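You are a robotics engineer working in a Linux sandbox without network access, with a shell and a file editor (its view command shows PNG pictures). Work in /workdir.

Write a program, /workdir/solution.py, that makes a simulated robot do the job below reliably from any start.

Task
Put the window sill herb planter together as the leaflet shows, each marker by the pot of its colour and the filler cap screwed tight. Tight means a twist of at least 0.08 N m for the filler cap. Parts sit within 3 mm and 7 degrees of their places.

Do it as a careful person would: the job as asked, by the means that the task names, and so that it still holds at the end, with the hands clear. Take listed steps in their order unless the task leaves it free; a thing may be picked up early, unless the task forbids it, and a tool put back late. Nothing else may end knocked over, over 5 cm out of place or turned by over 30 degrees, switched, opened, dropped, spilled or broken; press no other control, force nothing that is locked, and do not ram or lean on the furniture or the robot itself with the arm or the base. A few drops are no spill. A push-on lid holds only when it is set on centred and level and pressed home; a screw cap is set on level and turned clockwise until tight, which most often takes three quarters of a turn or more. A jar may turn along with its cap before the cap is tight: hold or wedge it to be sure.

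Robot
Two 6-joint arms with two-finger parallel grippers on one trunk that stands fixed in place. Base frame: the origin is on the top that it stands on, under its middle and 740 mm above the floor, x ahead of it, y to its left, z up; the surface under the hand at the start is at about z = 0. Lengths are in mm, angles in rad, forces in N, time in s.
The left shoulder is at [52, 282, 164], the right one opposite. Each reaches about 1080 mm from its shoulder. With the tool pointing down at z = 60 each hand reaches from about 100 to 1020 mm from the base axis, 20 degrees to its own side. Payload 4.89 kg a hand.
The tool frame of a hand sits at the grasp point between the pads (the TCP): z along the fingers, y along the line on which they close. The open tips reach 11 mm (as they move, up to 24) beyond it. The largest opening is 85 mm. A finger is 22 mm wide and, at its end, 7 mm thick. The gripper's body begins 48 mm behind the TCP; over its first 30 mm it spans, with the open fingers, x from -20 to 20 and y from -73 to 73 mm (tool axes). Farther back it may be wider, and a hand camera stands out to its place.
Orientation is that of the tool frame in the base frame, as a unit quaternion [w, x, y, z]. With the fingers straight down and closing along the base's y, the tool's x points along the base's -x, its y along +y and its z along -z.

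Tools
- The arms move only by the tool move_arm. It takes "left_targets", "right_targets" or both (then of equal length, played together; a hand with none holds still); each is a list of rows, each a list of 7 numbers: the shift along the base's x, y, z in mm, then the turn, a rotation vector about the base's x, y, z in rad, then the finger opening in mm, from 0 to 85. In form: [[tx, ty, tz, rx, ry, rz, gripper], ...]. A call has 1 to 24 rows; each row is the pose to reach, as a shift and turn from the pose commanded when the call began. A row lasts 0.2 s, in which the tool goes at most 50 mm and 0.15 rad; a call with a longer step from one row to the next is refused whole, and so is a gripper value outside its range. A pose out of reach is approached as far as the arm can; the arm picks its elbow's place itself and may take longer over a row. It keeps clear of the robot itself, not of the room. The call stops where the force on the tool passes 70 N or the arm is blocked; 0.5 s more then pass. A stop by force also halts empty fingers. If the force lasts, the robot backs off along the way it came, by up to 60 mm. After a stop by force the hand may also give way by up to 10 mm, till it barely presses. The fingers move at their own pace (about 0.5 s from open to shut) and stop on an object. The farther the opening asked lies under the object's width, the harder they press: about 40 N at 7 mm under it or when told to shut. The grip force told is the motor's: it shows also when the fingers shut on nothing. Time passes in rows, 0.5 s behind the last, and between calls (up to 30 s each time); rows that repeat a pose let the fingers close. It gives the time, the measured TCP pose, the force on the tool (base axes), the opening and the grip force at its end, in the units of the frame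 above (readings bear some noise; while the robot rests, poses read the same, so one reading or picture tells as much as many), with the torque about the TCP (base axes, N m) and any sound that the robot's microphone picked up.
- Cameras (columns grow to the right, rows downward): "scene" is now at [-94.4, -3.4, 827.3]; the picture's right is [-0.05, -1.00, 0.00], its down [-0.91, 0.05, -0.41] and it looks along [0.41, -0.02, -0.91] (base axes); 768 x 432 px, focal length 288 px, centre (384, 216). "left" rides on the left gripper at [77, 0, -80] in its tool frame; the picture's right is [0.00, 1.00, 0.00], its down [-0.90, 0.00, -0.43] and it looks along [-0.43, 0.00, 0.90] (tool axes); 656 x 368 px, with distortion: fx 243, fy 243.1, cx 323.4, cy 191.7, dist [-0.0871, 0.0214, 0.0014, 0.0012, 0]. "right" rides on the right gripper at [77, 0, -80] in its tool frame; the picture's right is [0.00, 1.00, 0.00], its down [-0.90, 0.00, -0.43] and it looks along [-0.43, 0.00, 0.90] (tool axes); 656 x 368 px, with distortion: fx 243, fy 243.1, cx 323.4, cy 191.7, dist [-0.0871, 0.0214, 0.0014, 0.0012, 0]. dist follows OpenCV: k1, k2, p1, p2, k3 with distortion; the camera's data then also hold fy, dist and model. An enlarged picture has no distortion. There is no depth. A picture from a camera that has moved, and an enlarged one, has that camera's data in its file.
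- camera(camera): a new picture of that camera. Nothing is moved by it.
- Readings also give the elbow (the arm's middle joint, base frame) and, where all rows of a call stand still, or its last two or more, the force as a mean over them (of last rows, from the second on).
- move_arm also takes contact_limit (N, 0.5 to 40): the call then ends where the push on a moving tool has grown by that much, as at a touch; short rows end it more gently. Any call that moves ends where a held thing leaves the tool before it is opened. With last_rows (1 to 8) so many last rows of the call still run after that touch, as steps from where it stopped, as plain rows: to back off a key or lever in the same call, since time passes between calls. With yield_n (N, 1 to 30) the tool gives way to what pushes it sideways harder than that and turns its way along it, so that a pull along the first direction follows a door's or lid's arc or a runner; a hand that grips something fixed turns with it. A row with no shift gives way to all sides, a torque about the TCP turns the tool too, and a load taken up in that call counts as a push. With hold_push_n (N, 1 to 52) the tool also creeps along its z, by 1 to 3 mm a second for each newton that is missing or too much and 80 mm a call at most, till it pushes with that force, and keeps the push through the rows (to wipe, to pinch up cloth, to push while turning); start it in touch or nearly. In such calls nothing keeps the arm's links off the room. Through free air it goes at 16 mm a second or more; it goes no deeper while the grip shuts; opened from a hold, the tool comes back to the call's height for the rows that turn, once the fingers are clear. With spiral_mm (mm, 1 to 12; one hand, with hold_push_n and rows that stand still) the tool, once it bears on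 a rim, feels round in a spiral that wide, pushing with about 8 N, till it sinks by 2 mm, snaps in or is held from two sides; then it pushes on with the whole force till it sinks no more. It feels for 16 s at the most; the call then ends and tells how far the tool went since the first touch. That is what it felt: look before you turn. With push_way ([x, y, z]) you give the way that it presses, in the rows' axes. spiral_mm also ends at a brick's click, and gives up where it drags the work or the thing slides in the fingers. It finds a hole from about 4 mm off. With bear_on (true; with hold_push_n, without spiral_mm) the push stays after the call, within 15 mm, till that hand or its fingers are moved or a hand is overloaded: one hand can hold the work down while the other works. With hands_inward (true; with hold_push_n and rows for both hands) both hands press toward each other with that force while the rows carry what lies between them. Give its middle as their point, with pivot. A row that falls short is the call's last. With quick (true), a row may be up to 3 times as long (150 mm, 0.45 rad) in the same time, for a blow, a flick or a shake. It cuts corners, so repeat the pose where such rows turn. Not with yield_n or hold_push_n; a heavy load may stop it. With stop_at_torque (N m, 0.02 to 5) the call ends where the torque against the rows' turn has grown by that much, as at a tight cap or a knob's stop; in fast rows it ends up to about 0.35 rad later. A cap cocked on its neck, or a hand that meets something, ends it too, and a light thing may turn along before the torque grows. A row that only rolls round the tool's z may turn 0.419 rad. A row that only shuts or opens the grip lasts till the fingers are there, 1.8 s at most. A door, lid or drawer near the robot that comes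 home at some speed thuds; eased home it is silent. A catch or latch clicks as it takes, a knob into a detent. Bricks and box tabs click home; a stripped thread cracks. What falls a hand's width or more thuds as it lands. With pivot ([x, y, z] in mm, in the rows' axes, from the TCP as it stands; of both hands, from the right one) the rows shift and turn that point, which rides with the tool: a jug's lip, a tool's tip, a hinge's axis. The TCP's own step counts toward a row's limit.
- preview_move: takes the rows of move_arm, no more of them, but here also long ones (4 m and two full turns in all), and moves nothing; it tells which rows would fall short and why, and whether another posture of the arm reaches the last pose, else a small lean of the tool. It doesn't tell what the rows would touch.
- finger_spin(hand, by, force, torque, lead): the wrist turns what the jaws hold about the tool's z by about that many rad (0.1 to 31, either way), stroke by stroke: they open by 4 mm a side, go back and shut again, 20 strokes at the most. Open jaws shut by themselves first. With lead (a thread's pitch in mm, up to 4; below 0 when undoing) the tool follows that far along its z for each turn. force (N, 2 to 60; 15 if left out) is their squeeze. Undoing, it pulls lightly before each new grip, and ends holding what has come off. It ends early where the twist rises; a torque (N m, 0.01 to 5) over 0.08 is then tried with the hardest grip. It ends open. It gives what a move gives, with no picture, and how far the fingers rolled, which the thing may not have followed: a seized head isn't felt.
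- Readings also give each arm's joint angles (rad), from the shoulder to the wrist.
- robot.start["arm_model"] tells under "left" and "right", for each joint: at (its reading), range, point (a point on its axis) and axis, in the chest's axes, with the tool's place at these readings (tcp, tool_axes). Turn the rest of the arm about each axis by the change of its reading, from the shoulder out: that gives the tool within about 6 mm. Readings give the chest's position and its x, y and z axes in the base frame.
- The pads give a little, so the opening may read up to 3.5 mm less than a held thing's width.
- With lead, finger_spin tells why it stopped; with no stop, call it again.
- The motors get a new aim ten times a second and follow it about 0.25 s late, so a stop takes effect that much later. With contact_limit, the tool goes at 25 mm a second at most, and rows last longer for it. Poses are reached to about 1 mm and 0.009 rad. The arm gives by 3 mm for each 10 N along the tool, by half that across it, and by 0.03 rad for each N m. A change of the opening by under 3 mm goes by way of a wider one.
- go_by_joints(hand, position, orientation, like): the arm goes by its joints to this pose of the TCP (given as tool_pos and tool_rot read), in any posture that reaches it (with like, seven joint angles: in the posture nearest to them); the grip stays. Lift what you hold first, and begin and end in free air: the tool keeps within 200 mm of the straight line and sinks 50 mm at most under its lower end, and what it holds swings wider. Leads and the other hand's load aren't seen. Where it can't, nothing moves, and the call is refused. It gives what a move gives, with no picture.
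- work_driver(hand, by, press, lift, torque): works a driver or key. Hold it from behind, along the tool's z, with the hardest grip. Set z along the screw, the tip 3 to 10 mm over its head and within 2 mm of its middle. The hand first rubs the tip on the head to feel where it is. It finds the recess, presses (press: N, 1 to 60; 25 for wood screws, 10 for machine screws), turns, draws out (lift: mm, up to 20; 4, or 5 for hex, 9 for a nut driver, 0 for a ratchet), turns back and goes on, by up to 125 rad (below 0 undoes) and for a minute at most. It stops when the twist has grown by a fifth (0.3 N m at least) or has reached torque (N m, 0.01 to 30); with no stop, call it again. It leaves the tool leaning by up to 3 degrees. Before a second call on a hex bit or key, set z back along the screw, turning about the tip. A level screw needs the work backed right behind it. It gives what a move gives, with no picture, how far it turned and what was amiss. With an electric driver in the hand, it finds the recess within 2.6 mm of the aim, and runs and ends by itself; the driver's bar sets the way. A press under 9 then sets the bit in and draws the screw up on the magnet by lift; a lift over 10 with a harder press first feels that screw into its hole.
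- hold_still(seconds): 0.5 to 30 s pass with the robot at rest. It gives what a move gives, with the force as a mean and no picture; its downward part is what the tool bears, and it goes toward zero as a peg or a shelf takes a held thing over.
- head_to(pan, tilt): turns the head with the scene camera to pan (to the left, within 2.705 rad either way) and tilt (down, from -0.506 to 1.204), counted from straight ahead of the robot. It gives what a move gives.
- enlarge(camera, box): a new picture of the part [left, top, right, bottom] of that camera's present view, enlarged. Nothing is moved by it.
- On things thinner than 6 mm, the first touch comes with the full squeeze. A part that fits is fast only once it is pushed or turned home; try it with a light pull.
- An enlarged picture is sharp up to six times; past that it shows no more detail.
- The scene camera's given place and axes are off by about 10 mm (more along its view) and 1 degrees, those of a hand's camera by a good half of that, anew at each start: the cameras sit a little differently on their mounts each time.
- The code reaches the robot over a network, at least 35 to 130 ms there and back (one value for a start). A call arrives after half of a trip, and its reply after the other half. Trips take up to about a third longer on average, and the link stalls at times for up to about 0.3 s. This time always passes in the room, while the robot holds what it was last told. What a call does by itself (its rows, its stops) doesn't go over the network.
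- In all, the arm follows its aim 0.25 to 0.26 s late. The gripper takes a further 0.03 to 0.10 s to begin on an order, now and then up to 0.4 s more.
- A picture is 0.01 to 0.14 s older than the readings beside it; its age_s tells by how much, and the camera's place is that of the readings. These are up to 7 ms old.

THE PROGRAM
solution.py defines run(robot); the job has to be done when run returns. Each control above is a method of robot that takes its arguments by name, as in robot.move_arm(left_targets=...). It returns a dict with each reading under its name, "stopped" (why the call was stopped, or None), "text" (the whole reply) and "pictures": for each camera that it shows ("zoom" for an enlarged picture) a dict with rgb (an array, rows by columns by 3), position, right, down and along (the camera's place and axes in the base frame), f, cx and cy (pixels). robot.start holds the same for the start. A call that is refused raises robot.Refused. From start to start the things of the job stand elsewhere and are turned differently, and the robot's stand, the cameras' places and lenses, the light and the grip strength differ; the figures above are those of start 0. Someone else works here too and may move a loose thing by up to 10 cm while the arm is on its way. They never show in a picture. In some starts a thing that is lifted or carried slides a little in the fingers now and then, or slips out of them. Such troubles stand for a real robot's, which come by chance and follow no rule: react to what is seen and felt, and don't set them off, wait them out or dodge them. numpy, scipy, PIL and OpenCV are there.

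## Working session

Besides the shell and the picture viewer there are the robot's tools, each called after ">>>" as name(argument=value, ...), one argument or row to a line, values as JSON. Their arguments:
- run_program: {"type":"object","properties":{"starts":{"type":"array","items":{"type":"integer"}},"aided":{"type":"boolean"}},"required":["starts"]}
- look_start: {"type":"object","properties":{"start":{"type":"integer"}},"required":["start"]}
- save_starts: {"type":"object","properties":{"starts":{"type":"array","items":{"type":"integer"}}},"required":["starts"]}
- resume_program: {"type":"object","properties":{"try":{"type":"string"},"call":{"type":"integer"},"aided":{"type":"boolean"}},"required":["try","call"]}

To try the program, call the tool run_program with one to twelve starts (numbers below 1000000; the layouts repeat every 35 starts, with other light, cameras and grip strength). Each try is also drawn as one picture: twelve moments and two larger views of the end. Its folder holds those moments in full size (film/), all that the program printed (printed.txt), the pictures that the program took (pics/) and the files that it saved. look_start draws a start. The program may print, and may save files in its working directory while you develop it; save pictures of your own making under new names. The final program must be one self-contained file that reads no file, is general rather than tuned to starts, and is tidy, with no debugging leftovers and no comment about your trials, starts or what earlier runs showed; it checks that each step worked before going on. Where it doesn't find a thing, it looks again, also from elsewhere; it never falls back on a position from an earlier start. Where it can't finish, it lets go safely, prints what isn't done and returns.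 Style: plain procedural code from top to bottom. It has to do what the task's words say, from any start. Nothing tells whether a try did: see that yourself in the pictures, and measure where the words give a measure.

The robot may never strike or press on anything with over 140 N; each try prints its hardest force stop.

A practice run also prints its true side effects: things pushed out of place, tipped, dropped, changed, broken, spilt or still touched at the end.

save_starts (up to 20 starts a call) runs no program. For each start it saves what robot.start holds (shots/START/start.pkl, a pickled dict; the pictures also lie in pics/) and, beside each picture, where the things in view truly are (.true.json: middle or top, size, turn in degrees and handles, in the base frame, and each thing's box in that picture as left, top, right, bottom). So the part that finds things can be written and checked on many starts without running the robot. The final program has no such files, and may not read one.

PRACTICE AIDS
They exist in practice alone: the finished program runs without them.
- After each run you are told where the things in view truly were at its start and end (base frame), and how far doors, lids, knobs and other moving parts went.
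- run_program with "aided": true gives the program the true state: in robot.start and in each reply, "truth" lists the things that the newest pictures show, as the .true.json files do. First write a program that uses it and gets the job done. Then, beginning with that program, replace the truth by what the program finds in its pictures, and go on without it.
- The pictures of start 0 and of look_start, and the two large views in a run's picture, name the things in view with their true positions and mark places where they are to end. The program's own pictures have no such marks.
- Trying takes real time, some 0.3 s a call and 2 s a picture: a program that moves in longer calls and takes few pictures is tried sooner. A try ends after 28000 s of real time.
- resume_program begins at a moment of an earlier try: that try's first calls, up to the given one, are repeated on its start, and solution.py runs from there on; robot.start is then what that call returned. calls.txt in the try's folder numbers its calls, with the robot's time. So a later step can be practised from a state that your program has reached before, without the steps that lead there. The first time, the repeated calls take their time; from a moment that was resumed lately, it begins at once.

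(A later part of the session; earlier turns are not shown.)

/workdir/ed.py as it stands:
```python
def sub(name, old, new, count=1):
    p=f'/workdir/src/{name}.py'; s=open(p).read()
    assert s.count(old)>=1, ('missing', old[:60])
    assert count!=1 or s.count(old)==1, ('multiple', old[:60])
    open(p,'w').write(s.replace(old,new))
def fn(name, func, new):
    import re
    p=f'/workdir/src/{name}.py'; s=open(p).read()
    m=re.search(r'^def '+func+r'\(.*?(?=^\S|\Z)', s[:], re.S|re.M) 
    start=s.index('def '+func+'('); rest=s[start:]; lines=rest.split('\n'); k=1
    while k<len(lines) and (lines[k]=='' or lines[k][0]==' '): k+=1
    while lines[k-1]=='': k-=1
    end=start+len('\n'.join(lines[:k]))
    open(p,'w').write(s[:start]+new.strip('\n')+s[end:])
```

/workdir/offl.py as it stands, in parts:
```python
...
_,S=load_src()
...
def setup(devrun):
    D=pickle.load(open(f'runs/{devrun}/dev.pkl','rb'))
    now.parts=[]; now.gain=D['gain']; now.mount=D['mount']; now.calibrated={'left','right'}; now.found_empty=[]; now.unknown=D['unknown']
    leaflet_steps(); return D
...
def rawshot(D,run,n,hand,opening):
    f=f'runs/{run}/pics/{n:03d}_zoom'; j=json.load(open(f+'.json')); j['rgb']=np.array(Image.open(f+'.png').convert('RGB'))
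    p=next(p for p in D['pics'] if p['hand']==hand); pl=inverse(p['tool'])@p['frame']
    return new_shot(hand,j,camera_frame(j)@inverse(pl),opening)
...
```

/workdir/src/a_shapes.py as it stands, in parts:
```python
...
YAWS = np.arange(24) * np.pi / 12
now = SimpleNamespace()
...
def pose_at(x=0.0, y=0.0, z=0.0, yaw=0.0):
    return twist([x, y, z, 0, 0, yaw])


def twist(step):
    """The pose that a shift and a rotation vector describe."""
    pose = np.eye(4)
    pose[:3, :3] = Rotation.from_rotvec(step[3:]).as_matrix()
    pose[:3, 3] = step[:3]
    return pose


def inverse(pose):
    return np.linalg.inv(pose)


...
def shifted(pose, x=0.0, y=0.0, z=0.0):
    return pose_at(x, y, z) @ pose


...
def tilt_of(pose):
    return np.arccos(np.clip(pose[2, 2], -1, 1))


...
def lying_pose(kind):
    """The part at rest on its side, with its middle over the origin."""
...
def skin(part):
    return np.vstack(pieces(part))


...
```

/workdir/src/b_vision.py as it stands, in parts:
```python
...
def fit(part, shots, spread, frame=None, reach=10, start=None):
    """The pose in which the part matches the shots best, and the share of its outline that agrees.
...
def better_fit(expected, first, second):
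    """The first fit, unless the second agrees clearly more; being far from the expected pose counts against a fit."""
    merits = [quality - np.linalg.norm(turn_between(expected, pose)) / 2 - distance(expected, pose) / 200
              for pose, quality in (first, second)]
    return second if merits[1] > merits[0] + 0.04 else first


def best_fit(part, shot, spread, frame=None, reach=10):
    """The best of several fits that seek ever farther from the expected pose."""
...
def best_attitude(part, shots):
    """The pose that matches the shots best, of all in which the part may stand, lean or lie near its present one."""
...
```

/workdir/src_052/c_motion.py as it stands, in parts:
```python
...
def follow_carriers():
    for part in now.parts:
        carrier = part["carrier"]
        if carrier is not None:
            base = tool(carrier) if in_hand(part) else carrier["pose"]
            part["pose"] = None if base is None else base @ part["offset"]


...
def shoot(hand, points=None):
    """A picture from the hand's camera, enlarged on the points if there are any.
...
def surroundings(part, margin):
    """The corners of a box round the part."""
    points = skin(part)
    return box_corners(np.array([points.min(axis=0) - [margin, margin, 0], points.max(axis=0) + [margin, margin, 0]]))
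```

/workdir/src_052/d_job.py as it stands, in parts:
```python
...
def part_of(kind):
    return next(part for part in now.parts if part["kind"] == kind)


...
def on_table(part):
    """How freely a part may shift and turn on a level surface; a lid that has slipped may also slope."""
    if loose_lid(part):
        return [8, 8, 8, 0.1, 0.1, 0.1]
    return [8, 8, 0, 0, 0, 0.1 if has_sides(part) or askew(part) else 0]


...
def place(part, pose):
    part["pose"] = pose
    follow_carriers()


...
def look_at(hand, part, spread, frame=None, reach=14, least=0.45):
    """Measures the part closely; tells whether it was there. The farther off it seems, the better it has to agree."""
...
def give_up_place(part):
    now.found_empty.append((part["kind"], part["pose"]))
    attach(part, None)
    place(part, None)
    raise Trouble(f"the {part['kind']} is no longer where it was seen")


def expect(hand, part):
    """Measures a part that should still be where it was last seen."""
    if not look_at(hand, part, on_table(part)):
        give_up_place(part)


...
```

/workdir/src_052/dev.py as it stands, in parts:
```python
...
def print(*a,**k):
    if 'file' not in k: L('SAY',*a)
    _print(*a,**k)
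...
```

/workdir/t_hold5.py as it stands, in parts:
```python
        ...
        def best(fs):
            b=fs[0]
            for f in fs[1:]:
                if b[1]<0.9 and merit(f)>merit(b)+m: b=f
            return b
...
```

```bash
cd /workdir && cp src_052/b_vision.py src/b_vision.py && cat > p1.py <<'E'
from ed import sub, fn
fn('d_job','look_at','''def look_at(hand, part, spread, frame=None, reach=14, least=0.45, starts=()):
    """Measures the part closely; tells whether it was there. The farther off it seems, the better it has to agree."""
    shot = shoot(hand, surroundings(part, reach))
    pose, quality = best_fit(part, shot, spread, frame, reach)
    for start in starts if quality < least + 0.1 else ():
        other = best_fit(dict(part, self=part, pose=start), shot, spread, reach=7)
        pose, quality = better_fit(part["pose"], (pose, quality), other)
    if quality < max(least, 0.45 + np.linalg.norm((pose - part["pose"])[:2, 3]) / 60):
        return False
    part["pose"] = pose
    if part["carrier"] is not None:
        part["offset"] = inverse(part["carrier"]["pose"]) @ pose
    follow_carriers()
    return True
''')
fn('d_job','expect','''def expect(hand, part):
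    """Measures a part that should still be where it was last seen.

    A fit may stick on a false edge, so it may start over from beside that place. The trough
    has to agree at its ends too, as its long sides match at any shift along them."""
    least, starts = 0.45, [shifted(part["pose"], x, y) for x in (-2.5, 2.5) for y in (-2.5, 2.5)]
    if part["kind"] == "trough":
        least, starts = 0.75, [part["pose"] @ pose_at(x=x) for x in (-12, 12, -24, 24)]
    if not look_at(hand, part, on_table(part), least=least, starts=starts):
        give_up_place(part)
''')
E
python3 p1.py; diff -r src_052 src | head -60
cat > t_cup2.py <<'E'
from offl import *
D=setup('052_start31'); run='051_start31'
now.mount={'left':twist([2.31,2.71,-6.82,-.00076,.00832,-.00505]),'right':twist([-1.29,2.69,.33,-.01713,.00147,-.01083])}
lid,tr=part_of('lid'),part_of('trough'); cups=[p for p in now.parts if p['kind']=='cup']
def fake(s): S['shoot']=lambda *a: s
true=pose_at(325,-34,0,np.radians(-83))
s=rawshot(D,run,73,'right',30.4)
pose,q=best_fit(dict(lid,self=lid,pose=pose_at(149.2,11.8,43,np.radians(-97.2))),s,[3,3,5,.05,.08,.05],None,7); off=inverse(s['tool'])@pose
for n in (82,103,146,189):
    s=rawshot(D,run,n,'right',30.4); lid['pose']=s['tool']@off; fake(s); o=[]
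    for x in (0,-10,-18.5,18,-28,-45,45):
        tr['pose']=true@pose_at(x=x)
        try: expect('right',tr); o.append(round((inverse(true)@tr['pose'])[0,3],1))
        except Trouble: o.append('rej')
    print(n,o)
now.found_empty=[]
cup=cups[1]; lid['pose']=None; tr['pose']=None
fake(rawshot(D,run,356,'left',68))
for x,y in ((186.8,237),(186,236),(187,239),(193,237),(190,233),(184,237)):
    cup['pose']=pose_at(x,y)
    try: expect('left',cup); print(x,y,cup['pose'][:2,3])
    except Trouble: print(x,y,'rej')
shots=[rawshot(D,run,n,'left',85) for n in (414,418,432)]
for yaw in (0,1.5,3,4.5):
    cup['pose']=pose_at(184,238,yaw=yaw)@lying_pose('cup')
    p,q=best_attitude(cup,shots); print('att',p[:3,3],np.degrees(tilt_of(p)).round(1),round(q,2))
E
python3 t_cup2.py
```

```text
diff -r src_052/a_shapes.py src/a_shapes.py
134c134
<                    edges=(square_edge(300, 100, TROUGH_TOP, share=0.8), "bright")),
---
>                    edges=(square_edge(299, 99, TROUGH_TOP, share=0.8), "bright")),
diff -r src_052/d_job.py src/d_job.py
216c216
< def look_at(hand, part, spread, frame=None, reach=14, least=0.45):
---
> def look_at(hand, part, spread, frame=None, reach=14, least=0.45, starts=()):
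218,219c218,223
<     pose, quality = best_fit(part, shoot(hand, surroundings(part, reach)), spread, frame, reach)
<     if quality < least + np.linalg.norm((pose - part["pose"])[:2, 3]) / 60:
---
>     shot = shoot(hand, surroundings(part, reach))
>     pose, quality = best_fit(part, shot, spread, frame, reach)
>     for start in starts if quality < least + 0.1 else ():
>         other = best_fit(dict(part, self=part, pose=start), shot, spread, reach=7)
>         pose, quality = better_fit(part["pose"], (pose, quality), other)
>     if quality < max(least, 0.45 + np.linalg.norm((pose - part["pose"])[:2, 3]) / 60):
236,237c240,247
<     """Measures a part that should still be where it was last seen."""
<     if not look_at(hand, part, on_table(part)):
---
>     """Measures a part that should still be where it was last seen.
> 
>     A fit may stick on a false edge, so it may start over from beside that place. The trough
>     has to agree at its ends too, as its long sides match at any shift along them."""
>     least, starts = 0.45, [shifted(part["pose"], x, y) for x in (-2.5, 2.5) for y in (-2.5, 2.5)]
>     if part["kind"] == "trough":
>         least, starts = 0.75, [part["pose"] @ pose_at(x=x) for x in (-12, 12, -24, 24)]
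>     if not look_at(hand, part, on_table(part), least=least, starts=starts):
82 [np.float64(-0.4), np.float64(-0.4), np.float64(-0.4), np.float64(-0.4), np.float64(-0.4), 'rej', 'rej']
103 [np.float64(-0.7), np.float64(-0.7), np.float64(-0.7), np.float64(-0.7), np.float64(-0.7), 'rej', 'rej']
146 [np.float64(-0.4), np.float64(-0.4), np.float64(-0.4), np.float64(-0.4), np.float64(-0.4), 'rej', 'rej']
189 [np.float64(-0.4), np.float64(-0.4), np.float64(-0.4), np.float64(-0.4), np.float64(-0.4), 'rej', 'rej']
186.8 237 [190.38 237.28]
186 236 [190.38 237.28]
187 239 [190.38 237.29]
193 237 [190.39 237.27]
190 233 [190.38 237.28]
184 237 rej
att [166.78 240.33   9.96] 23.8 0.37
att [166.78 240.33   9.96] 23.8 0.37
att [166.78 240.33   9.96] 23.8 0.37
att [166.78 240.33   9.96] 23.8 0.37
```

```bash
cd /workdir && cat > p1.py <<'E'
from ed import sub, fn
sub('d_job','for x in (-2.5, 2.5) for y in (-2.5, 2.5)]','for x in (-3.5, 0, 3.5) for y in (-3.5, 0, 3.5)]')
sub('b_vision','''        starts = [best[0]] + [middle @ turn @ to_middle for turn in turns]
''','''        starts = [best[0], pose_at(*middle[:2, 3], floor)] + [middle @ turn @ to_middle for turn in turns]
''')
sub('b_vision','''    turns = [pose_at(yaw=yaw) @ twist([0, 0, 0, tilt, 0, 0]) for tilt in (0.1, 0.55, 1.0, 1.45) for yaw in YAWS[::2]]
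''','''    floor = skin(part)[:, 2].min()
    turns = [pose_at(yaw=yaw) @ twist([0, 0, 0, tilt, 0, 0]) for tilt in (0.1, 0.55, 1.0, 1.45) for yaw in YAWS[::2]]
''')
E
python3 p1.py; cat >> t_cup2.py <<'E'
for s in shots: print(s['tool'][:3,3], fit(dict(cup,self=cup,pose=pose_at(190,237)),[s],on_table(cup),reach=3.5)[1])
print(fit(dict(cup,self=cup,pose=pose_at(190,237)),shots,[10,10,10,.3,.3,.3],reach=18)[1],fit(dict(cup,self=cup,pose=pose_at(190,237)),shots,[10,10,10,.3,.3,.3],reach=10)[1])
shots[2]=rawshot(D,run,432,'right',85)
for s in shots: print(s['tool'][:3,3], fit(dict(cup,self=cup,pose=pose_at(190,237)),[s],on_table(cup),reach=7))
E
python3 t_cup2.py | tail -n +5
```

```text
186.8 237 [190.37 237.28]
186 236 [190.38 237.29]
187 239 [190.38 237.29]
193 237 [190.39 237.27]
190 233 [190.38 237.28]
184 237 [190.38 237.29]
att [166.78 240.33   9.96] 23.8 0.37
att [166.78 240.33   9.96] 23.8 0.37
att [166.78 240.33   9.96] 23.8 0.37
att [166.78 240.33   9.96] 23.8 0.37
[153.28 238.05 174.08] 0.8
[184.99 208.91 174.85] 0.6194029850746269
[213.67 237.67 175.04] 0.6466165413533834
0.33002481389578164 0.3225806451612903
[153.28 238.05 174.08] (array([[  1.  ,  -0.04,   0.  , 190.23],
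       [  0.04,   1.  ,  -0.  , 237.37],
       [ -0.  ,   0.  ,   1.  ,  -0.  ],
       [  0.  ,   0.  ,   0.  ,   1.  ]]), np.float64(0.7703703703703704))
[184.99 208.91 174.85] (array([[  1.  ,   0.  ,  -0.  , 190.24],
       [ -0.  ,   1.  ,   0.  , 237.09],
       [  0.  ,  -0.  ,   1.  ,   0.  ],
       [  0.  ,   0.  ,   0.  ,   1.  ]]), np.float64(0.6194029850746269))
[214.06 237.48 174.99] (array([[  1.  ,   0.01,  -0.  , 186.44],
       [ -0.01,   1.  ,   0.  , 243.59],
       [  0.  ,  -0.  ,   1.  ,  -0.  ],
       [  0.  ,   0.  ,   0.  ,   1.  ]]), np.float64(0.4253731343283582))
```

```bash
cd /workdir && cp src_052/b_vision.py src/b_vision.py && awk 'length>120' src/[a-d]_*.py; python3 build.py && cp -r src src_053
```

```text
1736 lines
```

>>> run_program(
  starts=[65,66,67,68,69,56,57,58,59,61],
  aided=true,
)

```text
start 65: the program ran to its end; ended at 554 s after 454 calls; force stops 0; side effects: none; picture: runs/053_start65/film.png
truly, at the start (base frame, mm): planter trough middle [346.0, -64.0, 33.0], turned -94.0 degrees; planter lid middle [168.0, -62.0, 13.0], turned 82.0 degrees; wick cup middle [258.0, 159.0, 30.0], turned -99.0 degrees; basil pot middle [419.0, 322.0, 51.0], turned 5.0 degrees; basil marker middle [310.0, -349.0, 30.0], turned -73.0 degrees; wick cup middle [0.0, 119.0, 30.0], turned 15.0 degrees; sage pot middle [376.0, 193.0, 51.0], turned 101.0 degrees; sage marker middle [326.0, -401.0, 30.0], turned -73.0 degrees; wick cup middle [118.0, 143.0, 30.0], turned -97.0 degrees; chives pot middle [311.0, 269.0, 54.0], turned -156.0 degrees; chives marker middle [294.0, -296.0, 30.0], turned -73.0 degrees; gauge tube middle [357.0, -298.0, 49.0], turned -73.0 degrees; float stick middle [377.0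, -365.0, 56.0], turned -73.0 degrees; filler cap middle [206.0, -330.0, 8.0], turned 154.0 degrees; leaflet middle [551.0, -66.0, 133.0], turned -86.0 degrees; parts holder middle [339.0, -340.0, 14.0], turned -73.0 degrees
truly, at the end (base frame, mm): planter trough middle [347.0, -65.0, 33.0], turned -94.0 degrees; planter lid middle [347.0, -65.0, 72.0], turned -94.0 degrees; wick cup middle [353.0, -112.0, 57.0], turned -109.0 degrees; basil pot middle [366.0, 39.0, 87.0], turned 4.0 degrees; basil marker middle [322.0, 43.0, 74.0], turned -95.0 degrees; wick cup middle [365.0, 40.0, 57.0], turned 141.0 degrees; sage pot middle [359.0, -37.0, 87.0], turned 52.0 degrees; sage marker middle [316.0, -33.0, 74.0], turned -94.0 degrees; wick cup middle [359.0, -36.0, 57.0], turned -96.0 degrees; chives pot middle [354.0, -112.0, 90.0], turned 156.0 degrees; chives marker middle [310.0, -108.0, 74.0], turned -94.0 degrees; gauge tube middle [364.0, -180.0, 60.0], turned -54.0 degrees; float stick middle [364.0, -180.0, 72.0], turned -57.0 degrees; filler cap middle [320.0, -176.0, 80.0], turned 117.0 degrees; door panel middle [246.0, 447.0, 74.0], turned -90.0 degrees; leaflet middle [455.0, 672.0, 133.0], turned -90.0 degrees
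The planter is put together.

start 66: the program ran to its end; ended at 1237 s after 796 calls; force stops 0; side effects: hp cup2 on the floor; picture: runs/053_start66/film.png
truly, at the start (base frame, mm): planter trough middle [325.0, -34.0, 33.0], turned -83.0 degrees; planter lid middle [151.0, 11.0, 13.0], turned -97.0 degrees; wick cup middle [190.0, 237.0, 30.0], turned -68.0 degrees; basil pot middle [235.0, 326.0, 51.0], turned -174.0 degrees; basil marker middle [337.0, -294.0, 30.0], turned -92.0 degrees; wick cup middle [337.0, 336.0, 30.0], turned -83.0 degrees; sage pot middle [331.0, 162.0, 51.0], turned -176.0 degrees; sage marker middle [335.0, -349.0, 30.0], turned -92.0 degrees; wick cup middle [72.0, 263.0, 30.0], turned 167.0 degrees; chives pot middle [341.0, 243.0, 54.0], turned -120.0 degrees; chives marker middle [339.0, -239.0, 30.0], turned -92.0 degrees; gauge tube middle [398.0, -261.0, 49.0], turned -92.0 degrees; float stick middle [396.0, -331.0, 56.0], turned -92.0 degrees; filler cap middle [234.0, -302.0, 8.0], turned -140.0 degrees; parts holder middle [367.0, -295.0, 14.0], turned -92.0 degrees; leaflet middle [455.0, 722.0, 133.0], turned -90.0 degrees
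truly, at the end (base frame, mm): planter trough middle [325.0, -34.0, 33.0], turned -83.0 degrees; planter lid middle [325.0, -34.0, 72.0], turned -83.0 degrees; wick cup middle [331.0, -3.0, 57.0], turned 175.0 degrees; basil pot middle [235.0, 326.0, 51.0], turned -174.0 degrees; basil marker middle [337.0, -294.0, 30.0], turned -92.0 degrees; wick cup middle [340.0, -78.0, 57.0], turned -150.0 degrees; sage pot middle [331.0, 162.0, 51.0], turned -176.0 degrees; sage marker middle [335.0, -349.0, 30.0], turned -92.0 degrees; chives pot middle [341.0, 243.0, 54.0], turned -120.0 degrees; chives marker middle [339.0, -239.0, 30.0], turned -92.0 degrees; gauge tube middle [366.0, -143.0, 60.0], turned -125.0 degrees; float stick middle [365.0, -143.0, 72.0], turned -69.0 degrees; filler cap middle [321.0, -149.0, 80.0], turned -158.0 degrees; door panel middle [246.0, 497.0, 74.0], turned -90.0 degrees; panel holder middle [211.0, 497.0, 14.0], turned -90.0 degrees; name plate middle [171.0, 497.0, 33.0], turned -90.0 degrees
cap: the cap is no longer where it was seen
cup: the cup left the fingers
cup: the cup is no longer where it was seen
cup: the cup is no longer where it was seen
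cup: the cup is no longer where it was seen
cup: the cup is no longer where it was seen
cup: the cup is no longer where it was seen
cup: the cup is no longer where it was seen
cup: the cup is no longer where it was seen
cup: the cup is no longer where it was seen
Not done: putting in the cup
Not done: putting in the basil pot
Not done: putting in the sage pot
Not done: putting in the chives pot
Not done: putting in the chives marker
Not done: putting in the sage marker
Not done: putting in the basil marker

start 67: the program ran to its end; ended at 613 s after 482 calls; force stops 0; side effects: none; picture: runs/053_start67/film.png
truly, at the start (base frame, mm): planter trough middle [412.0, -6.0, 33.0], turned -95.0 degrees; planter lid middle [151.0, 176.0, 13.0], turned -94.0 degrees; wick cup middle [281.0, 21.0, 30.0], turned -26.0 degrees; basil pot middle [397.0, 401.0, 51.0], turned -46.0 degrees; basil marker middle [307.0, -352.0, 30.0], turned -67.0 degrees; wick cup middle [397.0, 297.0, 30.0], turned -158.0 degrees; sage pot middle [441.0, 191.0, 51.0], turned -83.0 degrees; sage marker middle [328.0, -402.0, 30.0], turned -67.0 degrees; wick cup middle [297.0, 298.0, 30.0], turned -155.0 degrees; chives pot middle [263.0, 212.0, 54.0], turned 13.0 degrees; chives marker middle [285.0, -301.0, 30.0], turned -67.0 degrees; gauge tube middle [348.0, -296.0, 49.0], turned -67.0 degrees; float stick middle [376.0, -360.0, 56.0], turned -67.0 degrees; filler cap middle [147.0, -98.0, 8.0], turned 172.0 degrees; leaflet middle [627.0, 4.0, 133.0], turned -90.0 degrees; door panel middle [296.0, 497.0, 74.0], turned -90.0 degrees
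truly, at the end (base frame, mm): planter trough middle [411.0, -5.0, 33.0], turned -95.0 degrees; planter lid middle [411.0, -4.0, 72.0], turned -95.0 degrees; wick cup middle [417.0, -51.0, 57.0], turned -18.0 degrees; basil pot middle [431.0, 101.0, 87.0], turned -79.0 degrees; basil marker middle [386.0, 104.0, 74.0], turned -95.0 degrees; wick cup middle [424.0, 25.0, 57.0], turned 145.0 degrees; sage pot middle [424.0, 25.0, 87.0], turned -60.0 degrees; sage marker middle [380.0, 29.0, 74.0], turned -95.0 degrees; wick cup middle [430.0, 101.0, 57.0], turned 142.0 degrees; chives pot middle [417.0, -50.0, 90.0], turned -22.0 degrees; chives marker middle [373.0, -47.0, 74.0], turned -95.0 degrees; gauge tube middle [427.0, -118.0, 60.0], turned -41.0 degrees; float stick middle [428.0, -117.0, 72.0], turned -52.0 degrees; filler cap middle [383.0, -115.0, 80.0], turned 122.0 degrees; door panel middle [296.0, 497.0, 74.0], turned -90.0 degrees; name plate middle [221.0, 497.0, 33.0], turned -90.0 degrees
The planter is put together.

start 68: the program ran to its end; ended at 675 s after 557 calls; force stops 0; side effects: none; picture: runs/053_start68/film.png
truly, at the start (base frame, mm): planter trough middle [359.0, 17.0, 33.0], turned -86.0 degrees; planter lid middle [156.0, 19.0, 13.0], turned 93.0 degrees; wick cup middle [481.0, 312.0, 30.0], turned -20.0 degrees; basil pot middle [495.0, 388.0, 51.0], turned 167.0 degrees; basil marker middle [366.0, -295.0, 30.0], turned -101.0 degrees; wick cup middle [304.0, 233.0, 30.0], turned 7.0 degrees; sage pot middle [403.0, 229.0, 51.0], turned -144.0 degrees; sage marker middle [355.0, -349.0, 30.0], turned -101.0 degrees; wick cup middle [155.0, 234.0, 30.0], turned 102.0 degrees; chives pot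 middle [381.0, 363.0, 54.0], turned -40.0 degrees; chives marker middle [376.0, -241.0, 30.0], turned -101.0 degrees; gauge tube middle [431.0, -272.0, 49.0], turned -101.0 degrees; float stick middle [418.0, -340.0, 56.0], turned -101.0 degrees; filler cap middle [283.0, -294.0, 8.0], turned 118.0 degrees; leaflet middle [572.0, 43.0, 133.0], turned -86.0 degrees; door panel middle [296.0, 497.0, 74.0], turned -90.0 degrees
truly, at the end (base frame, mm): planter trough middle [359.0, 16.0, 33.0], turned -86.0 degrees; planter lid middle [360.0, 15.0, 72.0], turned -86.0 degrees; wick cup middle [367.0, 46.0, 57.0], turned 4.0 degrees; basil pot middle [363.0, 122.0, 87.0], turned 129.0 degrees; basil marker middle [318.0, 118.0, 74.0], turned -86.0 degrees; wick cup middle [362.0, 122.0, 57.0], turned 4.0 degrees; sage pot middle [367.0, 46.0, 87.0], turned 151.0 degrees; sage marker middle [324.0, 43.0, 74.0], turned -86.0 degrees; wick cup middle [373.0, -30.0, 57.0], turned -33.0 degrees; chives pot middle [373.0, -31.0, 90.0], turned -99.0 degrees; chives marker middle [329.0, -33.0, 74.0], turned -86.0 degrees; gauge tube middle [394.0, -95.0, 60.0], turned -136.0 degrees; float stick middle [393.0, -95.0, 72.0], turned -95.0 degrees; filler cap middle [350.0, -99.0, 80.0], turned 115.0 degrees; door panel middle [296.0, 497.0, 74.0], turned -90.0 degrees; name plate middle [221.0, 497.0, 33.0], turned -90.0 degrees
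lid: the lid left the fingers
The planter is put together.

start 69: the program ran to its end; ended at 589 s after 472 calls; force stops 0; side effects: none; picture: runs/053_start69/film.png
truly, at the start (base frame, mm): planter trough middle [403.0, -21.0, 33.0], turned -79.0 degrees; planter lid middle [172.0, -70.0, 13.0], turned -83.0 degrees; wick cup middle [256.0, 260.0, 30.0], turned -114.0 degrees; basil pot middle [499.0, 387.0, 51.0], turned 54.0 degrees; basil marker middle [333.0, -352.0, 30.0], turned -77.0 degrees; sage pot middle [372.0, 235.0, 51.0], turned -158.0 degrees; sage marker middle [345.0, -406.0, 30.0], turned -77.0 degrees; wick cup middle [81.0, 158.0, 30.0], turned 93.0 degrees; chives pot middle [273.0, 169.0, 54.0], turned -27.0 degrees; chives marker middle [320.0, -298.0, 30.0], turned -77.0 degrees; gauge tube middle [383.0, -304.0, 49.0], turned -77.0 degrees; float stick middle [399.0, -373.0, 56.0], turned -77.0 degrees; filler cap middle [225.0, -301.0, 8.0], turned 47.0 degrees; leaflet middle [618.0, -25.0, 133.0], turned -89.0 degrees; parts holder middle [362.0, -345.0, 14.0], turned -77.0 degrees; door panel middle [296.0, 497.0, 74.0], turned -90.0 degrees
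truly, at the end (base frame, mm): planter trough middle [403.0, -21.0, 33.0], turned -79.0 degrees; planter lid middle [403.0, -21.0, 72.0], turned -79.0 degrees; wick cup middle [422.0, -65.0, 57.0], turned -19.0 degrees; basil pot middle [393.0, 85.0, 87.0], turned 53.0 degrees; basil marker middle [350.0, 77.0, 74.0], turned -79.0 degrees; wick cup middle [393.0, 85.0, 57.0], turned -170.0 degrees; sage pot middle [408.0, 12.0, 87.0], turned -179.0 degrees; sage marker middle [364.0, 3.0, 74.0], turned -79.0 degrees; wick cup middle [408.0, 11.0, 57.0], turned 113.0 degrees; chives pot middle [422.0, -64.0, 90.0], turned -39.0 degrees; chives marker middle [379.0, -72.0, 74.0], turned -80.0 degrees; gauge tube middle [451.0, -126.0, 60.0], turned -40.0 degrees; float stick middle [451.0, -126.0, 72.0], turned -43.0 degrees; filler cap middle [407.0, -135.0, 80.0], turned -37.0 degrees; door panel middle [296.0, 497.0, 74.0], turned -90.0 degrees; panel holder middle [261.0, 497.0, 14.0], turned -90.0 degrees
The planter is put together.

start 56: the program ran to its end; ended at 565 s after 467 calls; force stops 0; side effects: none; picture: runs/053_start56/film.png
truly, at the start (base frame, mm): planter trough middle [418.0, -35.0, 33.0], turned -91.0 degrees; planter lid middle [208.0, -82.0, 13.0], turned 56.0 degrees; wick cup middle [222.0, 207.0, 30.0], turned -138.0 degrees; basil pot middle [523.0, 360.0, 51.0], turned 80.0 degrees; basil marker middle [402.0, -330.0, 30.0], turned -83.0 degrees; wick cup middle [405.0, 353.0, 30.0], turned 158.0 degrees; sage pot middle [383.0, 174.0, 51.0], turned 168.0 degrees; sage marker middle [408.0, -385.0, 30.0], turned -83.0 degrees; wick cup middle [289.0, 374.0, 30.0], turned 172.0 degrees; chives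 pot middle [307.0, 215.0, 54.0], turned 92.0 degrees; chives marker middle [396.0, -276.0, 30.0], turned -83.0 degrees; gauge tube middle [458.0, -289.0, 49.0], turned -83.0 degrees; float stick middle [466.0, -358.0, 56.0], turned -83.0 degrees; filler cap middle [304.0, -359.0, 8.0], turned 10.0 degrees; leaflet middle [622.0, -14.0, 133.0], turned -93.0 degrees; parts holder middle [432.0, -327.0, 14.0], turned -83.0 degrees
truly, at the end (base frame, mm): planter trough middle [418.0, -35.0, 33.0], turned -91.0 degrees; planter lid middle [417.0, -35.0, 72.0], turned -91.0 degrees; wick cup middle [428.0, -5.0, 57.0], turned -162.0 degrees; basil pot middle [430.0, 71.0, 87.0], turned 72.0 degrees; basil marker middle [385.0, 72.0, 74.0], turned -91.0 degrees; wick cup middle [427.0, -80.0, 57.0], turned 124.0 degrees; sage pot middle [428.0, -6.0, 87.0], turned -171.0 degrees; sage marker middle [383.0, -4.0, 74.0], turned -91.0 degrees; wick cup middle [429.0, 72.0, 57.0], turned 18.0 degrees; chives pot middle [427.0, -80.0, 90.0], turned 54.0 degrees; chives marker middle [382.0, -80.0, 74.0], turned -91.0 degrees; gauge tube middle [441.0, -148.0, 60.0], turned -58.0 degrees; float stick middle [440.0, -148.0, 72.0], turned -78.0 degrees; filler cap middle [397.0, -147.0, 80.0], turned 28.0 degrees; door panel middle [296.0, 497.0, 74.0], turned -90.0 degrees; name plate middle [221.0, 497.0, 33.0], turned -90.0 degrees
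The planter is put together.

start 57: the program ran to its end; ended at 619 s after 479 calls; force stops 0; side effects: none; picture: runs/053_start57/film.png
truly, at the start (base frame, mm): planter trough middle [407.0, -34.0, 33.0], turned -80.0 degrees; planter lid middle [222.0, -52.0, 13.0], turned 102.0 degrees; wick cup middle [537.0, 289.0, 30.0], turned 134.0 degrees; basil pot middle [438.0, 448.0, 51.0], turned -6.0 degrees; basil marker middle [351.0, -303.0, 30.0], turned -84.0 degrees; wick cup middle [49.0, 256.0, 30.0], turned 99.0 degrees; sage pot middle [375.0, 189.0, 51.0], turned -20.0 degrees; sage marker middle [356.0, -358.0, 30.0], turned -84.0 degrees; wick cup middle [231.0, 204.0, 30.0], turned 31.0 degrees; chives pot middle [349.0, 304.0, 54.0], turned 131.0 degrees; chives marker middle [345.0, -248.0, 30.0], turned -84.0 degrees; gauge tube middle [407.0, -262.0, 49.0], turned -84.0 degrees; float stick middle [414.0, -332.0, 56.0], turned -84.0 degrees; filler cap middle [71.0, -202.0, 8.0], turned -176.0 degrees; leaflet middle [602.0, -7.0, 133.0], turned -92.0 degrees; door panel middle [296.0, 497.0, 74.0], turned -90.0 degrees
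truly, at the end (base frame, mm): planter trough middle [408.0, -34.0, 33.0], turned -80.0 degrees; planter lid middle [407.0, -33.0, 72.0], turned -80.0 degrees; wick cup middle [425.0, -76.0, 57.0], turned 70.0 degrees; basil pot middle [399.0, 74.0, 87.0], turned -29.0 degrees; basil marker middle [355.0, 66.0, 74.0], turned -80.0 degrees; wick cup middle [399.0, 73.0, 57.0], turned -110.0 degrees; sage pot middle [411.0, -2.0, 87.0], turned -34.0 degrees; sage marker middle [369.0, -10.0, 74.0], turned -80.0 degrees; wick cup middle [412.0, -2.0, 57.0], turned 12.0 degrees; chives pot middle [425.0, -76.0, 90.0], turned 87.0 degrees; chives marker middle [381.0, -84.0, 74.0], turned -80.0 degrees; gauge tube middle [452.0, -139.0, 60.0], turned -99.0 degrees; float stick middle [452.0, -139.0, 72.0], turned -74.0 degrees; filler cap middle [409.0, -148.0, 80.0], turned -94.0 degrees; door panel middle [296.0, 497.0, 74.0], turned -90.0 degrees; name plate middle [221.0, 497.0, 33.0], turned -90.0 degrees
The planter is put together.

start 58: the program ran to its end; ended at 611 s after 470 calls; force stops 0; side effects: none; picture: runs/053_start58/film.png
truly, at the start (base frame, mm): planter trough middle [407.0, -35.0, 33.0], turned -91.0 degrees; planter lid middle [148.0, -12.0, 13.0], turned -84.0 degrees; wick cup middle [431.0, 333.0, 30.0], turned 20.0 degrees; basil pot middle [250.0, 345.0, 51.0], turned 108.0 degrees; basil marker middle [363.0, -318.0, 30.0], turned -100.0 degrees; wick cup middle [517.0, 341.0, 30.0], turned 135.0 degrees; sage pot middle [471.0, 163.0, 51.0], turned 161.0 degrees; sage marker middle [353.0, -372.0, 30.0], turned -100.0 degrees; wick cup middle [37.0, 233.0, 30.0], turned -175.0 degrees; chives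 pot middle [272.0, 196.0, 54.0], turned -148.0 degrees; chives marker middle [372.0, -264.0, 30.0], turned -100.0 degrees; gauge tube middle [428.0, -294.0, 49.0], turned -100.0 degrees; float stick middle [416.0, -363.0, 56.0], turned -100.0 degrees; filler cap middle [254.0, -234.0, 8.0], turned -93.0 degrees; leaflet middle [577.0, -107.0, 133.0], turned -90.0 degrees; door panel middle [296.0, 497.0, 74.0], turned -90.0 degrees
truly, at the end (base frame, mm): planter trough middle [407.0, -35.0, 33.0], turned -91.0 degrees; planter lid middle [407.0, -34.0, 72.0], turned -91.0 degrees; wick cup middle [418.0, -5.0, 57.0], turned -30.0 degrees; basil pot middle [420.0, 72.0, 87.0], turned 172.0 degrees; basil marker middle [375.0, 73.0, 74.0], turned -91.0 degrees; wick cup middle [416.0, -81.0, 57.0], turned 71.0 degrees; sage pot middle [418.0, -4.0, 87.0], turned 87.0 degrees; sage marker middle [373.0, -4.0, 74.0], turned -91.0 degrees; wick cup middle [419.0, 72.0, 57.0], turned -46.0 degrees; chives pot middle [417.0, -81.0, 90.0], turned -171.0 degrees; chives marker middle [372.0, -79.0, 74.0], turned -91.0 degrees; gauge tube middle [431.0, -147.0, 60.0], turned -152.0 degrees; float stick middle [430.0, -147.0, 72.0], turned -95.0 degrees; filler cap middle [387.0, -147.0, 80.0], turned -104.0 degrees; door panel middle [296.0, 497.0, 74.0], turned -90.0 degrees; panel holder middle [261.0, 497.0, 14.0], turned -90.0 degrees
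The planter is put together.

start 59: the program ran to its end; ended at 576 s after 480 calls; force stops 0; side effects: none; picture: runs/053_start59/film.png
truly, at the start (base frame, mm): planter trough middle [357.0, 3.0, 33.0], turned -82.0 degrees; planter lid middle [160.0, -90.0, 13.0], turned -111.0 degrees; wick cup middle [201.0, 328.0, 30.0], turned 0.0 degrees; basil pot middle [359.0, 372.0, 51.0], turned -125.0 degrees; basil marker middle [367.0, -326.0, 30.0], turned -85.0 degrees; wick cup middle [551.0, 304.0, 30.0], turned 135.0 degrees; sage pot middle [487.0, 201.0, 51.0], turned 131.0 degrees; sage marker middle [371.0, -380.0, 30.0], turned -85.0 degrees; wick cup middle [260.0, 230.0, 30.0], turned -22.0 degrees; chives pot middle [340.0, 251.0, 54.0], turned -161.0 degrees; chives marker middle [362.0, -271.0, 30.0], turned -85.0 degrees; gauge tube middle [424.0, -286.0, 49.0], turned -85.0 degrees; float stick middle [430.0, -355.0, 56.0], turned -85.0 degrees; filler cap middle [284.0, -390.0, 8.0], turned 22.0 degrees; leaflet middle [579.0, -78.0, 133.0], turned -92.0 degrees; parts holder middle [397.0, -323.0, 14.0], turned -85.0 degrees
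truly, at the end (base frame, mm): planter trough middle [357.0, 3.0, 33.0], turned -82.0 degrees; planter lid middle [357.0, 3.0, 72.0], turned -82.0 degrees; wick cup middle [353.0, 109.0, 57.0], turned 86.0 degrees; basil pot middle [353.0, 110.0, 87.0], turned -122.0 degrees; basil marker middle [309.0, 104.0, 74.0], turned -82.0 degrees; wick cup middle [373.0, -41.0, 57.0], turned 113.0 degrees; sage pot middle [362.0, 34.0, 87.0], turned 108.0 degrees; sage marker middle [319.0, 28.0, 74.0], turned -82.0 degrees; wick cup middle [363.0, 34.0, 57.0], turned -47.0 degrees; chives pot middle [373.0, -42.0, 90.0], turned 162.0 degrees; chives marker middle [329.0, -47.0, 74.0], turned -82.0 degrees; gauge tube middle [398.0, -106.0, 60.0], turned -37.0 degrees; float stick middle [397.0, -106.0, 72.0], turned -73.0 degrees; filler cap middle [354.0, -111.0, 80.0], turned 52.0 degrees; door panel middle [296.0, 497.0, 74.0], turned -90.0 degrees; panel holder middle [261.0, 497.0, 14.0], turned -90.0 degrees
The planter is put together.

start 61: the program ran to its end; ended at 578 s after 477 calls; force stops 0; side effects: none; picture: runs/053_start61/film.png
truly, at the start (base frame, mm): planter trough middle [413.0, -37.0, 33.0], turned -88.0 degrees; planter lid middle [197.0, -7.0, 13.0], turned 73.0 degrees; wick cup middle [206.0, 230.0, 30.0], turned 148.0 degrees; basil pot middle [410.0, 359.0, 51.0], turned 118.0 degrees; basil marker middle [442.0, -334.0, 30.0], turned -78.0 degrees; wick cup middle [314.0, 267.0, 30.0], turned 167.0 degrees; sage pot middle [395.0, 228.0, 51.0], turned -42.0 degrees; sage marker middle [454.0, -388.0, 30.0], turned -78.0 degrees; wick cup middle [79.0, 227.0, 30.0], turned -134.0 degrees; chives pot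 middle [492.0, 280.0, 54.0], turned 154.0 degrees; chives marker middle [431.0, -280.0, 30.0], turned -78.0 degrees; gauge tube middle [494.0, -288.0, 49.0], turned -78.0 degrees; float stick middle [508.0, -356.0, 56.0], turned -78.0 degrees; filler cap middle [262.0, -220.0, 8.0], turned 115.0 degrees; leaflet middle [623.0, 3.0, 133.0], turned -92.0 degrees; parts holder middle [472.0, -328.0, 14.0], turned -78.0 degrees
truly, at the end (base frame, mm): planter trough middle [413.0, -36.0, 33.0], turned -88.0 degrees; planter lid middle [412.0, -36.0, 72.0], turned -88.0 degrees; wick cup middle [421.0, -5.0, 57.0], turned 34.0 degrees; basil pot middle [419.0, 71.0, 87.0], turned 116.0 degrees; basil marker middle [375.0, 69.0, 74.0], turned -88.0 degrees; wick cup middle [424.0, -81.0, 57.0], turned 138.0 degrees; sage pot middle [421.0, -5.0, 87.0], turned -72.0 degrees; sage marker middle [377.0, -7.0, 74.0], turned -88.0 degrees; wick cup middle [418.0, 70.0, 57.0], turned 17.0 degrees; chives pot middle [424.0, -81.0, 90.0], turned 113.0 degrees; chives marker middle [380.0, -83.0, 74.0], turned -88.0 degrees; gauge tube middle [442.0, -148.0, 60.0], turned -47.0 degrees; float stick middle [442.0, -147.0, 72.0], turned -70.0 degrees; filler cap middle [398.0, -149.0, 80.0], turned 108.0 degrees; door panel middle [296.0, 497.0, 74.0], turned -90.0 degrees; panel holder middle [261.0, 497.0, 14.0], turned -90.0 degrees
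The planter is put together.
```

```bash
cd /workdir; grep -n "left the fingers" runs/053_start66/dev.txt; n=$(grep -n "SAY cup: the cup left" runs/053_start66/dev.txt | cut -d: -f1); sed -n "$((n-12)),$((n+8))p" runs/053_start66/dev.txt | cut -c1-330; echo; grep -h -B3 -A1 -E "SAY .*left the fingers" runs/0{41,47,48,49,50,53}_*/dev.txt | grep -E "SAY|gripped|move_arm" | cut -c1-260
```

```text
127:[212 427s] SAY cup: the cup left the fingers
[195 398s]   goal [329.3  -2.1  88.6] yaw -38
[197 400s]     move_arm l {'contact_limit': 4} [329.3  -1.9 135. ] w 52.1 F [0.3, -0.5, 0.1] [] 
[198 402s]     move_arm l {'contact_limit': 4} [328.5  -1.7  95.3] w 52.1 F [-0.3, 0.9, 0.2] [] TOUCH
[199 405s]     move_arm l {'contact_limit': 7} [328.5  -1.6  95.2] w 52.1 F [0.5, 0.7, 1.5] [] TOUCH
[203 412s]   look l lid OK [0.91] moved [-0.3  0.1 -0. ] err [-1.  -0.5] dfoot -0.0 dyaw 0.4 tilt 0.0/0 true [325.0, -34.0, 72.0] # 62
[204 412s]   look l cup OK [0.9] moved [ 0.1  0.2 -2. ] err [-0.5 -0.3] dfoot -1.1 tilt 0.3/0 true [331.0, -3.0, 57.0] # 63
[204 412s] INSTALL cup
[204 412s]  plan cup [ 72.3 264.5  -0. ] left (0, 0, 52) yaw -85 lean 0.44
[206 418s]   look l cup OK [0.87] moved [-0.7 -2.  -0. ] err [-0.3 -0.5] dfoot -0.0 tilt 0.0/0 true [72.0, 263.0, 30.0] # 64
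[208 420s]   look l cup OK [0.88] moved [-0.4  0.  -0. ] err [-0.7 -0.5] dfoot -0.0 tilt 0.0/0 true [72.0, 263.0, 30.0] # 65
[210 421s]     move_arm l {'contact_limit': 5} [ 71.9 258.9  58.9] w 68.3 F [0.7, -0.2, 0.0] [] 
[212 424s]     move_arm l {} [ 71.2 258.7  89.3] w 0.0 F [-0.2, -0.2, -0.4] ['stopped in row 4 (left hand): the held thing left the tool; the commanded pose is now the measured one'] 
[212 427s] SAY cup: the cup left the fingers
[212 427s] INSTALL cup
[213 427s]     move_arm l {} [275.8  65.3 185.1] w 85.2 F [0.3, 0.7, -0.2] ['heard: thud, thud'] 
[214 432s]   look l lid OK [0.9] moved [ 0.2 -0.1  0. ] err [-0.8 -0.6] dfoot -0.0 dyaw 0.4 tilt 0.0/0 true [325.0, -34.0, 72.0] # 66
[215 432s]   look l cup FAIL [0.12] moved [ -0.6  -0.2 -10.4] err [-10.8  74.8] dfoot -9.5 tilt 0.4/0 true [331.0, -3.0, 57.0] # 67
[217 434s]   look l lid OK [0.78] moved [0.1 0.2 0. ] err [-0.7 -0.4] dfoot -0.0 dyaw 0.3 tilt 0.0/0 true [325.0, -34.0, 72.0] # 68
[218 434s]   look l cup FAIL [0.2] moved [ -0.5  -0.4 -11. ] err [-10.2  74.7] dfoot -10.2 tilt 0.6/0 true [331.0, -3.0, 57.0] # 69
[220 438s]   look l lid OK [0.77] moved [-0.2 -0.2 -0. ] err [-0.8 -0.6] dfoot -0.0 dyaw 0.3 tilt 0.0/0 true [325.0, -34.0, 72.0] # 70
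[221 438s]   look l cup FAIL [0.22] moved [  0.2   0.  -17.4] err [-11.   73.9] dfoot -16.8 tilt 1.3/0 true [331.0, -3.0, 57.0] # 71

[297 500s]     move_arm r {'contact_limit': 5} [ 460.8 -218.4   55.4] w 43.7 F [-0.5, -0.4, 0.4] [] 
[300 504s]     move_arm r {} [ 462.1 -217.7   84.5] w 0.0 F [-0.2, -0.5, -0.1] ['stopped in row 4 (right hand): the held thing left the tool; the commanded pose is now the measured one'] 
[300 506s] SAY chives marker: the chives marker left the fingers
[210 421s]     move_arm l {'contact_limit': 5} [ 71.9 258.9  58.9] w 68.3 F [0.7, -0.2, 0.0] [] 
[212 424s]     move_arm l {} [ 71.2 258.7  89.3] w 0.0 F [-0.2, -0.2, -0.4] ['stopped in row 4 (left hand): the held thing left the tool; the commanded pose is now the measured one'] 
[212 427s] SAY cup: the cup left the fingers
[50 106s]   gripped 30.2 26.7
[51 106s]     move_arm l {} [150.5  25.4 324.3] w 0.1 F [-0.4, -0.1, -0.4] ['heard: thud', 'stopped in row 9 (left hand): the held thing left the tool; the commanded pose is now the measured one'] 
[51 109s] SAY lid: the lid left the fingers
```

```bash
cd /workdir && grep -n "def plan_grasp" -A48 src/d_job.py; grep -n "def settings" -A32 src/d_job.py
```

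```text
354:def plan_grasp(part):
355-    """The hand, spot, yaw and lean that leave the most room at both ends of the part's way.
356-
357-    A grip that is too steep for putting the part in serves to lay a fallen part down more handily."""
358-    hold = HOLDS[part["kind"]]
359-    obstacles = obstacles_near(part["pose"][:3, 3], part)
360-    plans, setting_costs, limits = [], {}, {hand: swing_limit(hand) for hand in HANDS}
361-    for rank, spot in enumerate(hold["spots"]):
362-        for yaw, lean in grips(part):
363-            pose = grasp_pose(part, spot, yaw, lean)
364-            cost = 25 * abs(lean) + crowding(pose, hold["opening"], obstacles) + 80 * rank
365-            for hand in (hand for hand in HANDS if swing(hand, pose) < limits[hand]):
366-                key = (hand, spot, yaw * has_sides(part), lean)
367-                if key not in setting_costs:
368-                    offset = inverse(pose) @ part["pose"]
369-                    setting_costs[key] = 80 if abs(lean) > STEEPEST_LEAN else settings(hand, part, offset)[0][0]
370-                failures = part["tried"].count(key)
371-                plans.append((cost + strain(hand, pose) + setting_costs[key] + 10 * failures, key, yaw))
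372-    for _, key, yaw in sorted(plans)[:60]:
373-        hand, spot, _, lean = key
374-        make_room_for(hand)
375-        now.grip[hand] = hold["opening"]
376-        pose = grasp_pose(part, spot, yaw, lean)
377-        if open_route(hand, pose) and (abs(lean) > STEEPEST_LEAN
378-                                       or open_setting(hand, part, inverse(pose) @ part["pose"]) is not None):
379-            part["tried"].append(key)
380-            return hand, (spot, yaw, lean)
381-    raise Trouble(f"no hand reaches the {part['kind']}")
382-
383-
384-def draw_clear(hand, lid):
385-    """Draws the lid out from under an arm's shoulder, through free room, before it is lifted high."""
386-    start, height = now.aim[hand], skyline(lid)
387-    load = apply(lid["offset"], own_skin(lid)[::3])
388-    ways = []
389-    for reach, yaw in [(0, 0)] + [(reach, yaw) for reach in (30, 60, 90) for yaw in YAWS]:
390-        goal = shifted(start, reach * np.cos(yaw), reach * np.sin(yaw))
391-        swept = np.array([apply(pose, load) for pose in [start] + between(hand, start, goal, stride=15)])
392-        blocked = (height[room_cells(swept)] > swept[..., 2]).sum(axis=1)
393-        ways.append((intrusion(hand, [goal], lid) + reach / 10 + (blocked.max() - blocked[0]), reach, yaw))
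394-    for _, reach, yaw in sorted(ways)[:6]:
395-        poses = between(hand, start, shifted(start, reach * np.cos(yaw), reach * np.sin(yaw)), stride=10)
396-        if in_reach(hand, poses):
397-            return move(hand, poses)
398-
399-
400-def back_out(hand):
401-    """Draws the hand back along its fingers, where the arm itself bars the way straight up."""
402-    move(hand, between(hand, now.aim[hand], now.aim[hand] @ pose_at(z=-130), stride=20))
331:def settings(hand, part, offset):
332-    """The turns in which the hand may set the part into its place, with their costs, cheapest first."""
333-    seat = seat_pose(part)
334-    rim = seat[2, 3] + HOLDS[part["kind"]]["depth"] + 3
335-    obstacles = [(cloud[(cloud[:, 2] > rim) | (np.linalg.norm(cloud[:, :2] - seat[:2, 3], axis=1) > 65)], weight)
336-                 for cloud, weight in obstacles_near(seat[:3, 3], part)]
337-    facing = yaw_of(seat) + np.pi / 2
338-    ranked = []
339-    for turn in [0] if has_sides(part) else YAWS + facing - heading(seat @ inverse(offset)):
340-        pose = seat @ pose_at(yaw=turn) @ inverse(offset)
341-        ranked.append((crowding(pose, HOLDS[part["kind"]]["width"] + 9, obstacles) + strain(hand, pose)
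342-                       + 3 * (1 - np.cos(heading(pose) - facing)), turn))
343-    return sorted(ranked)
344-
345-
346-def open_setting(hand, part, offset):
347-    """The cheapest turn in which the arm can bring the part down into its place, or None."""
348-    for _, turn in settings(hand, part, offset)[:8]:
349-        if open_route(hand, shifted(seat_pose(part) @ pose_at(yaw=turn) @ inverse(offset), z=5)):
350-            return turn
351-    return None
352-
353-
354-def plan_grasp(part):
355-    """The hand, spot, yaw and lean that leave the most room at both ends of the part's way.
356-
357-    A grip that is too steep for putting the part in serves to lay a fallen part down more handily."""
358-    hold = HOLDS[part["kind"]]
359-    obstacles = obstacles_near(part["pose"][:3, 3], part)
360-    plans, setting_costs, limits = [], {}, {hand: swing_limit(hand) for hand in HANDS}
361-    for rank, spot in enumerate(hold["spots"]):
362-        for yaw, lean in grips(part):
363-            pose = grasp_pose(part, spot, yaw, lean)
```

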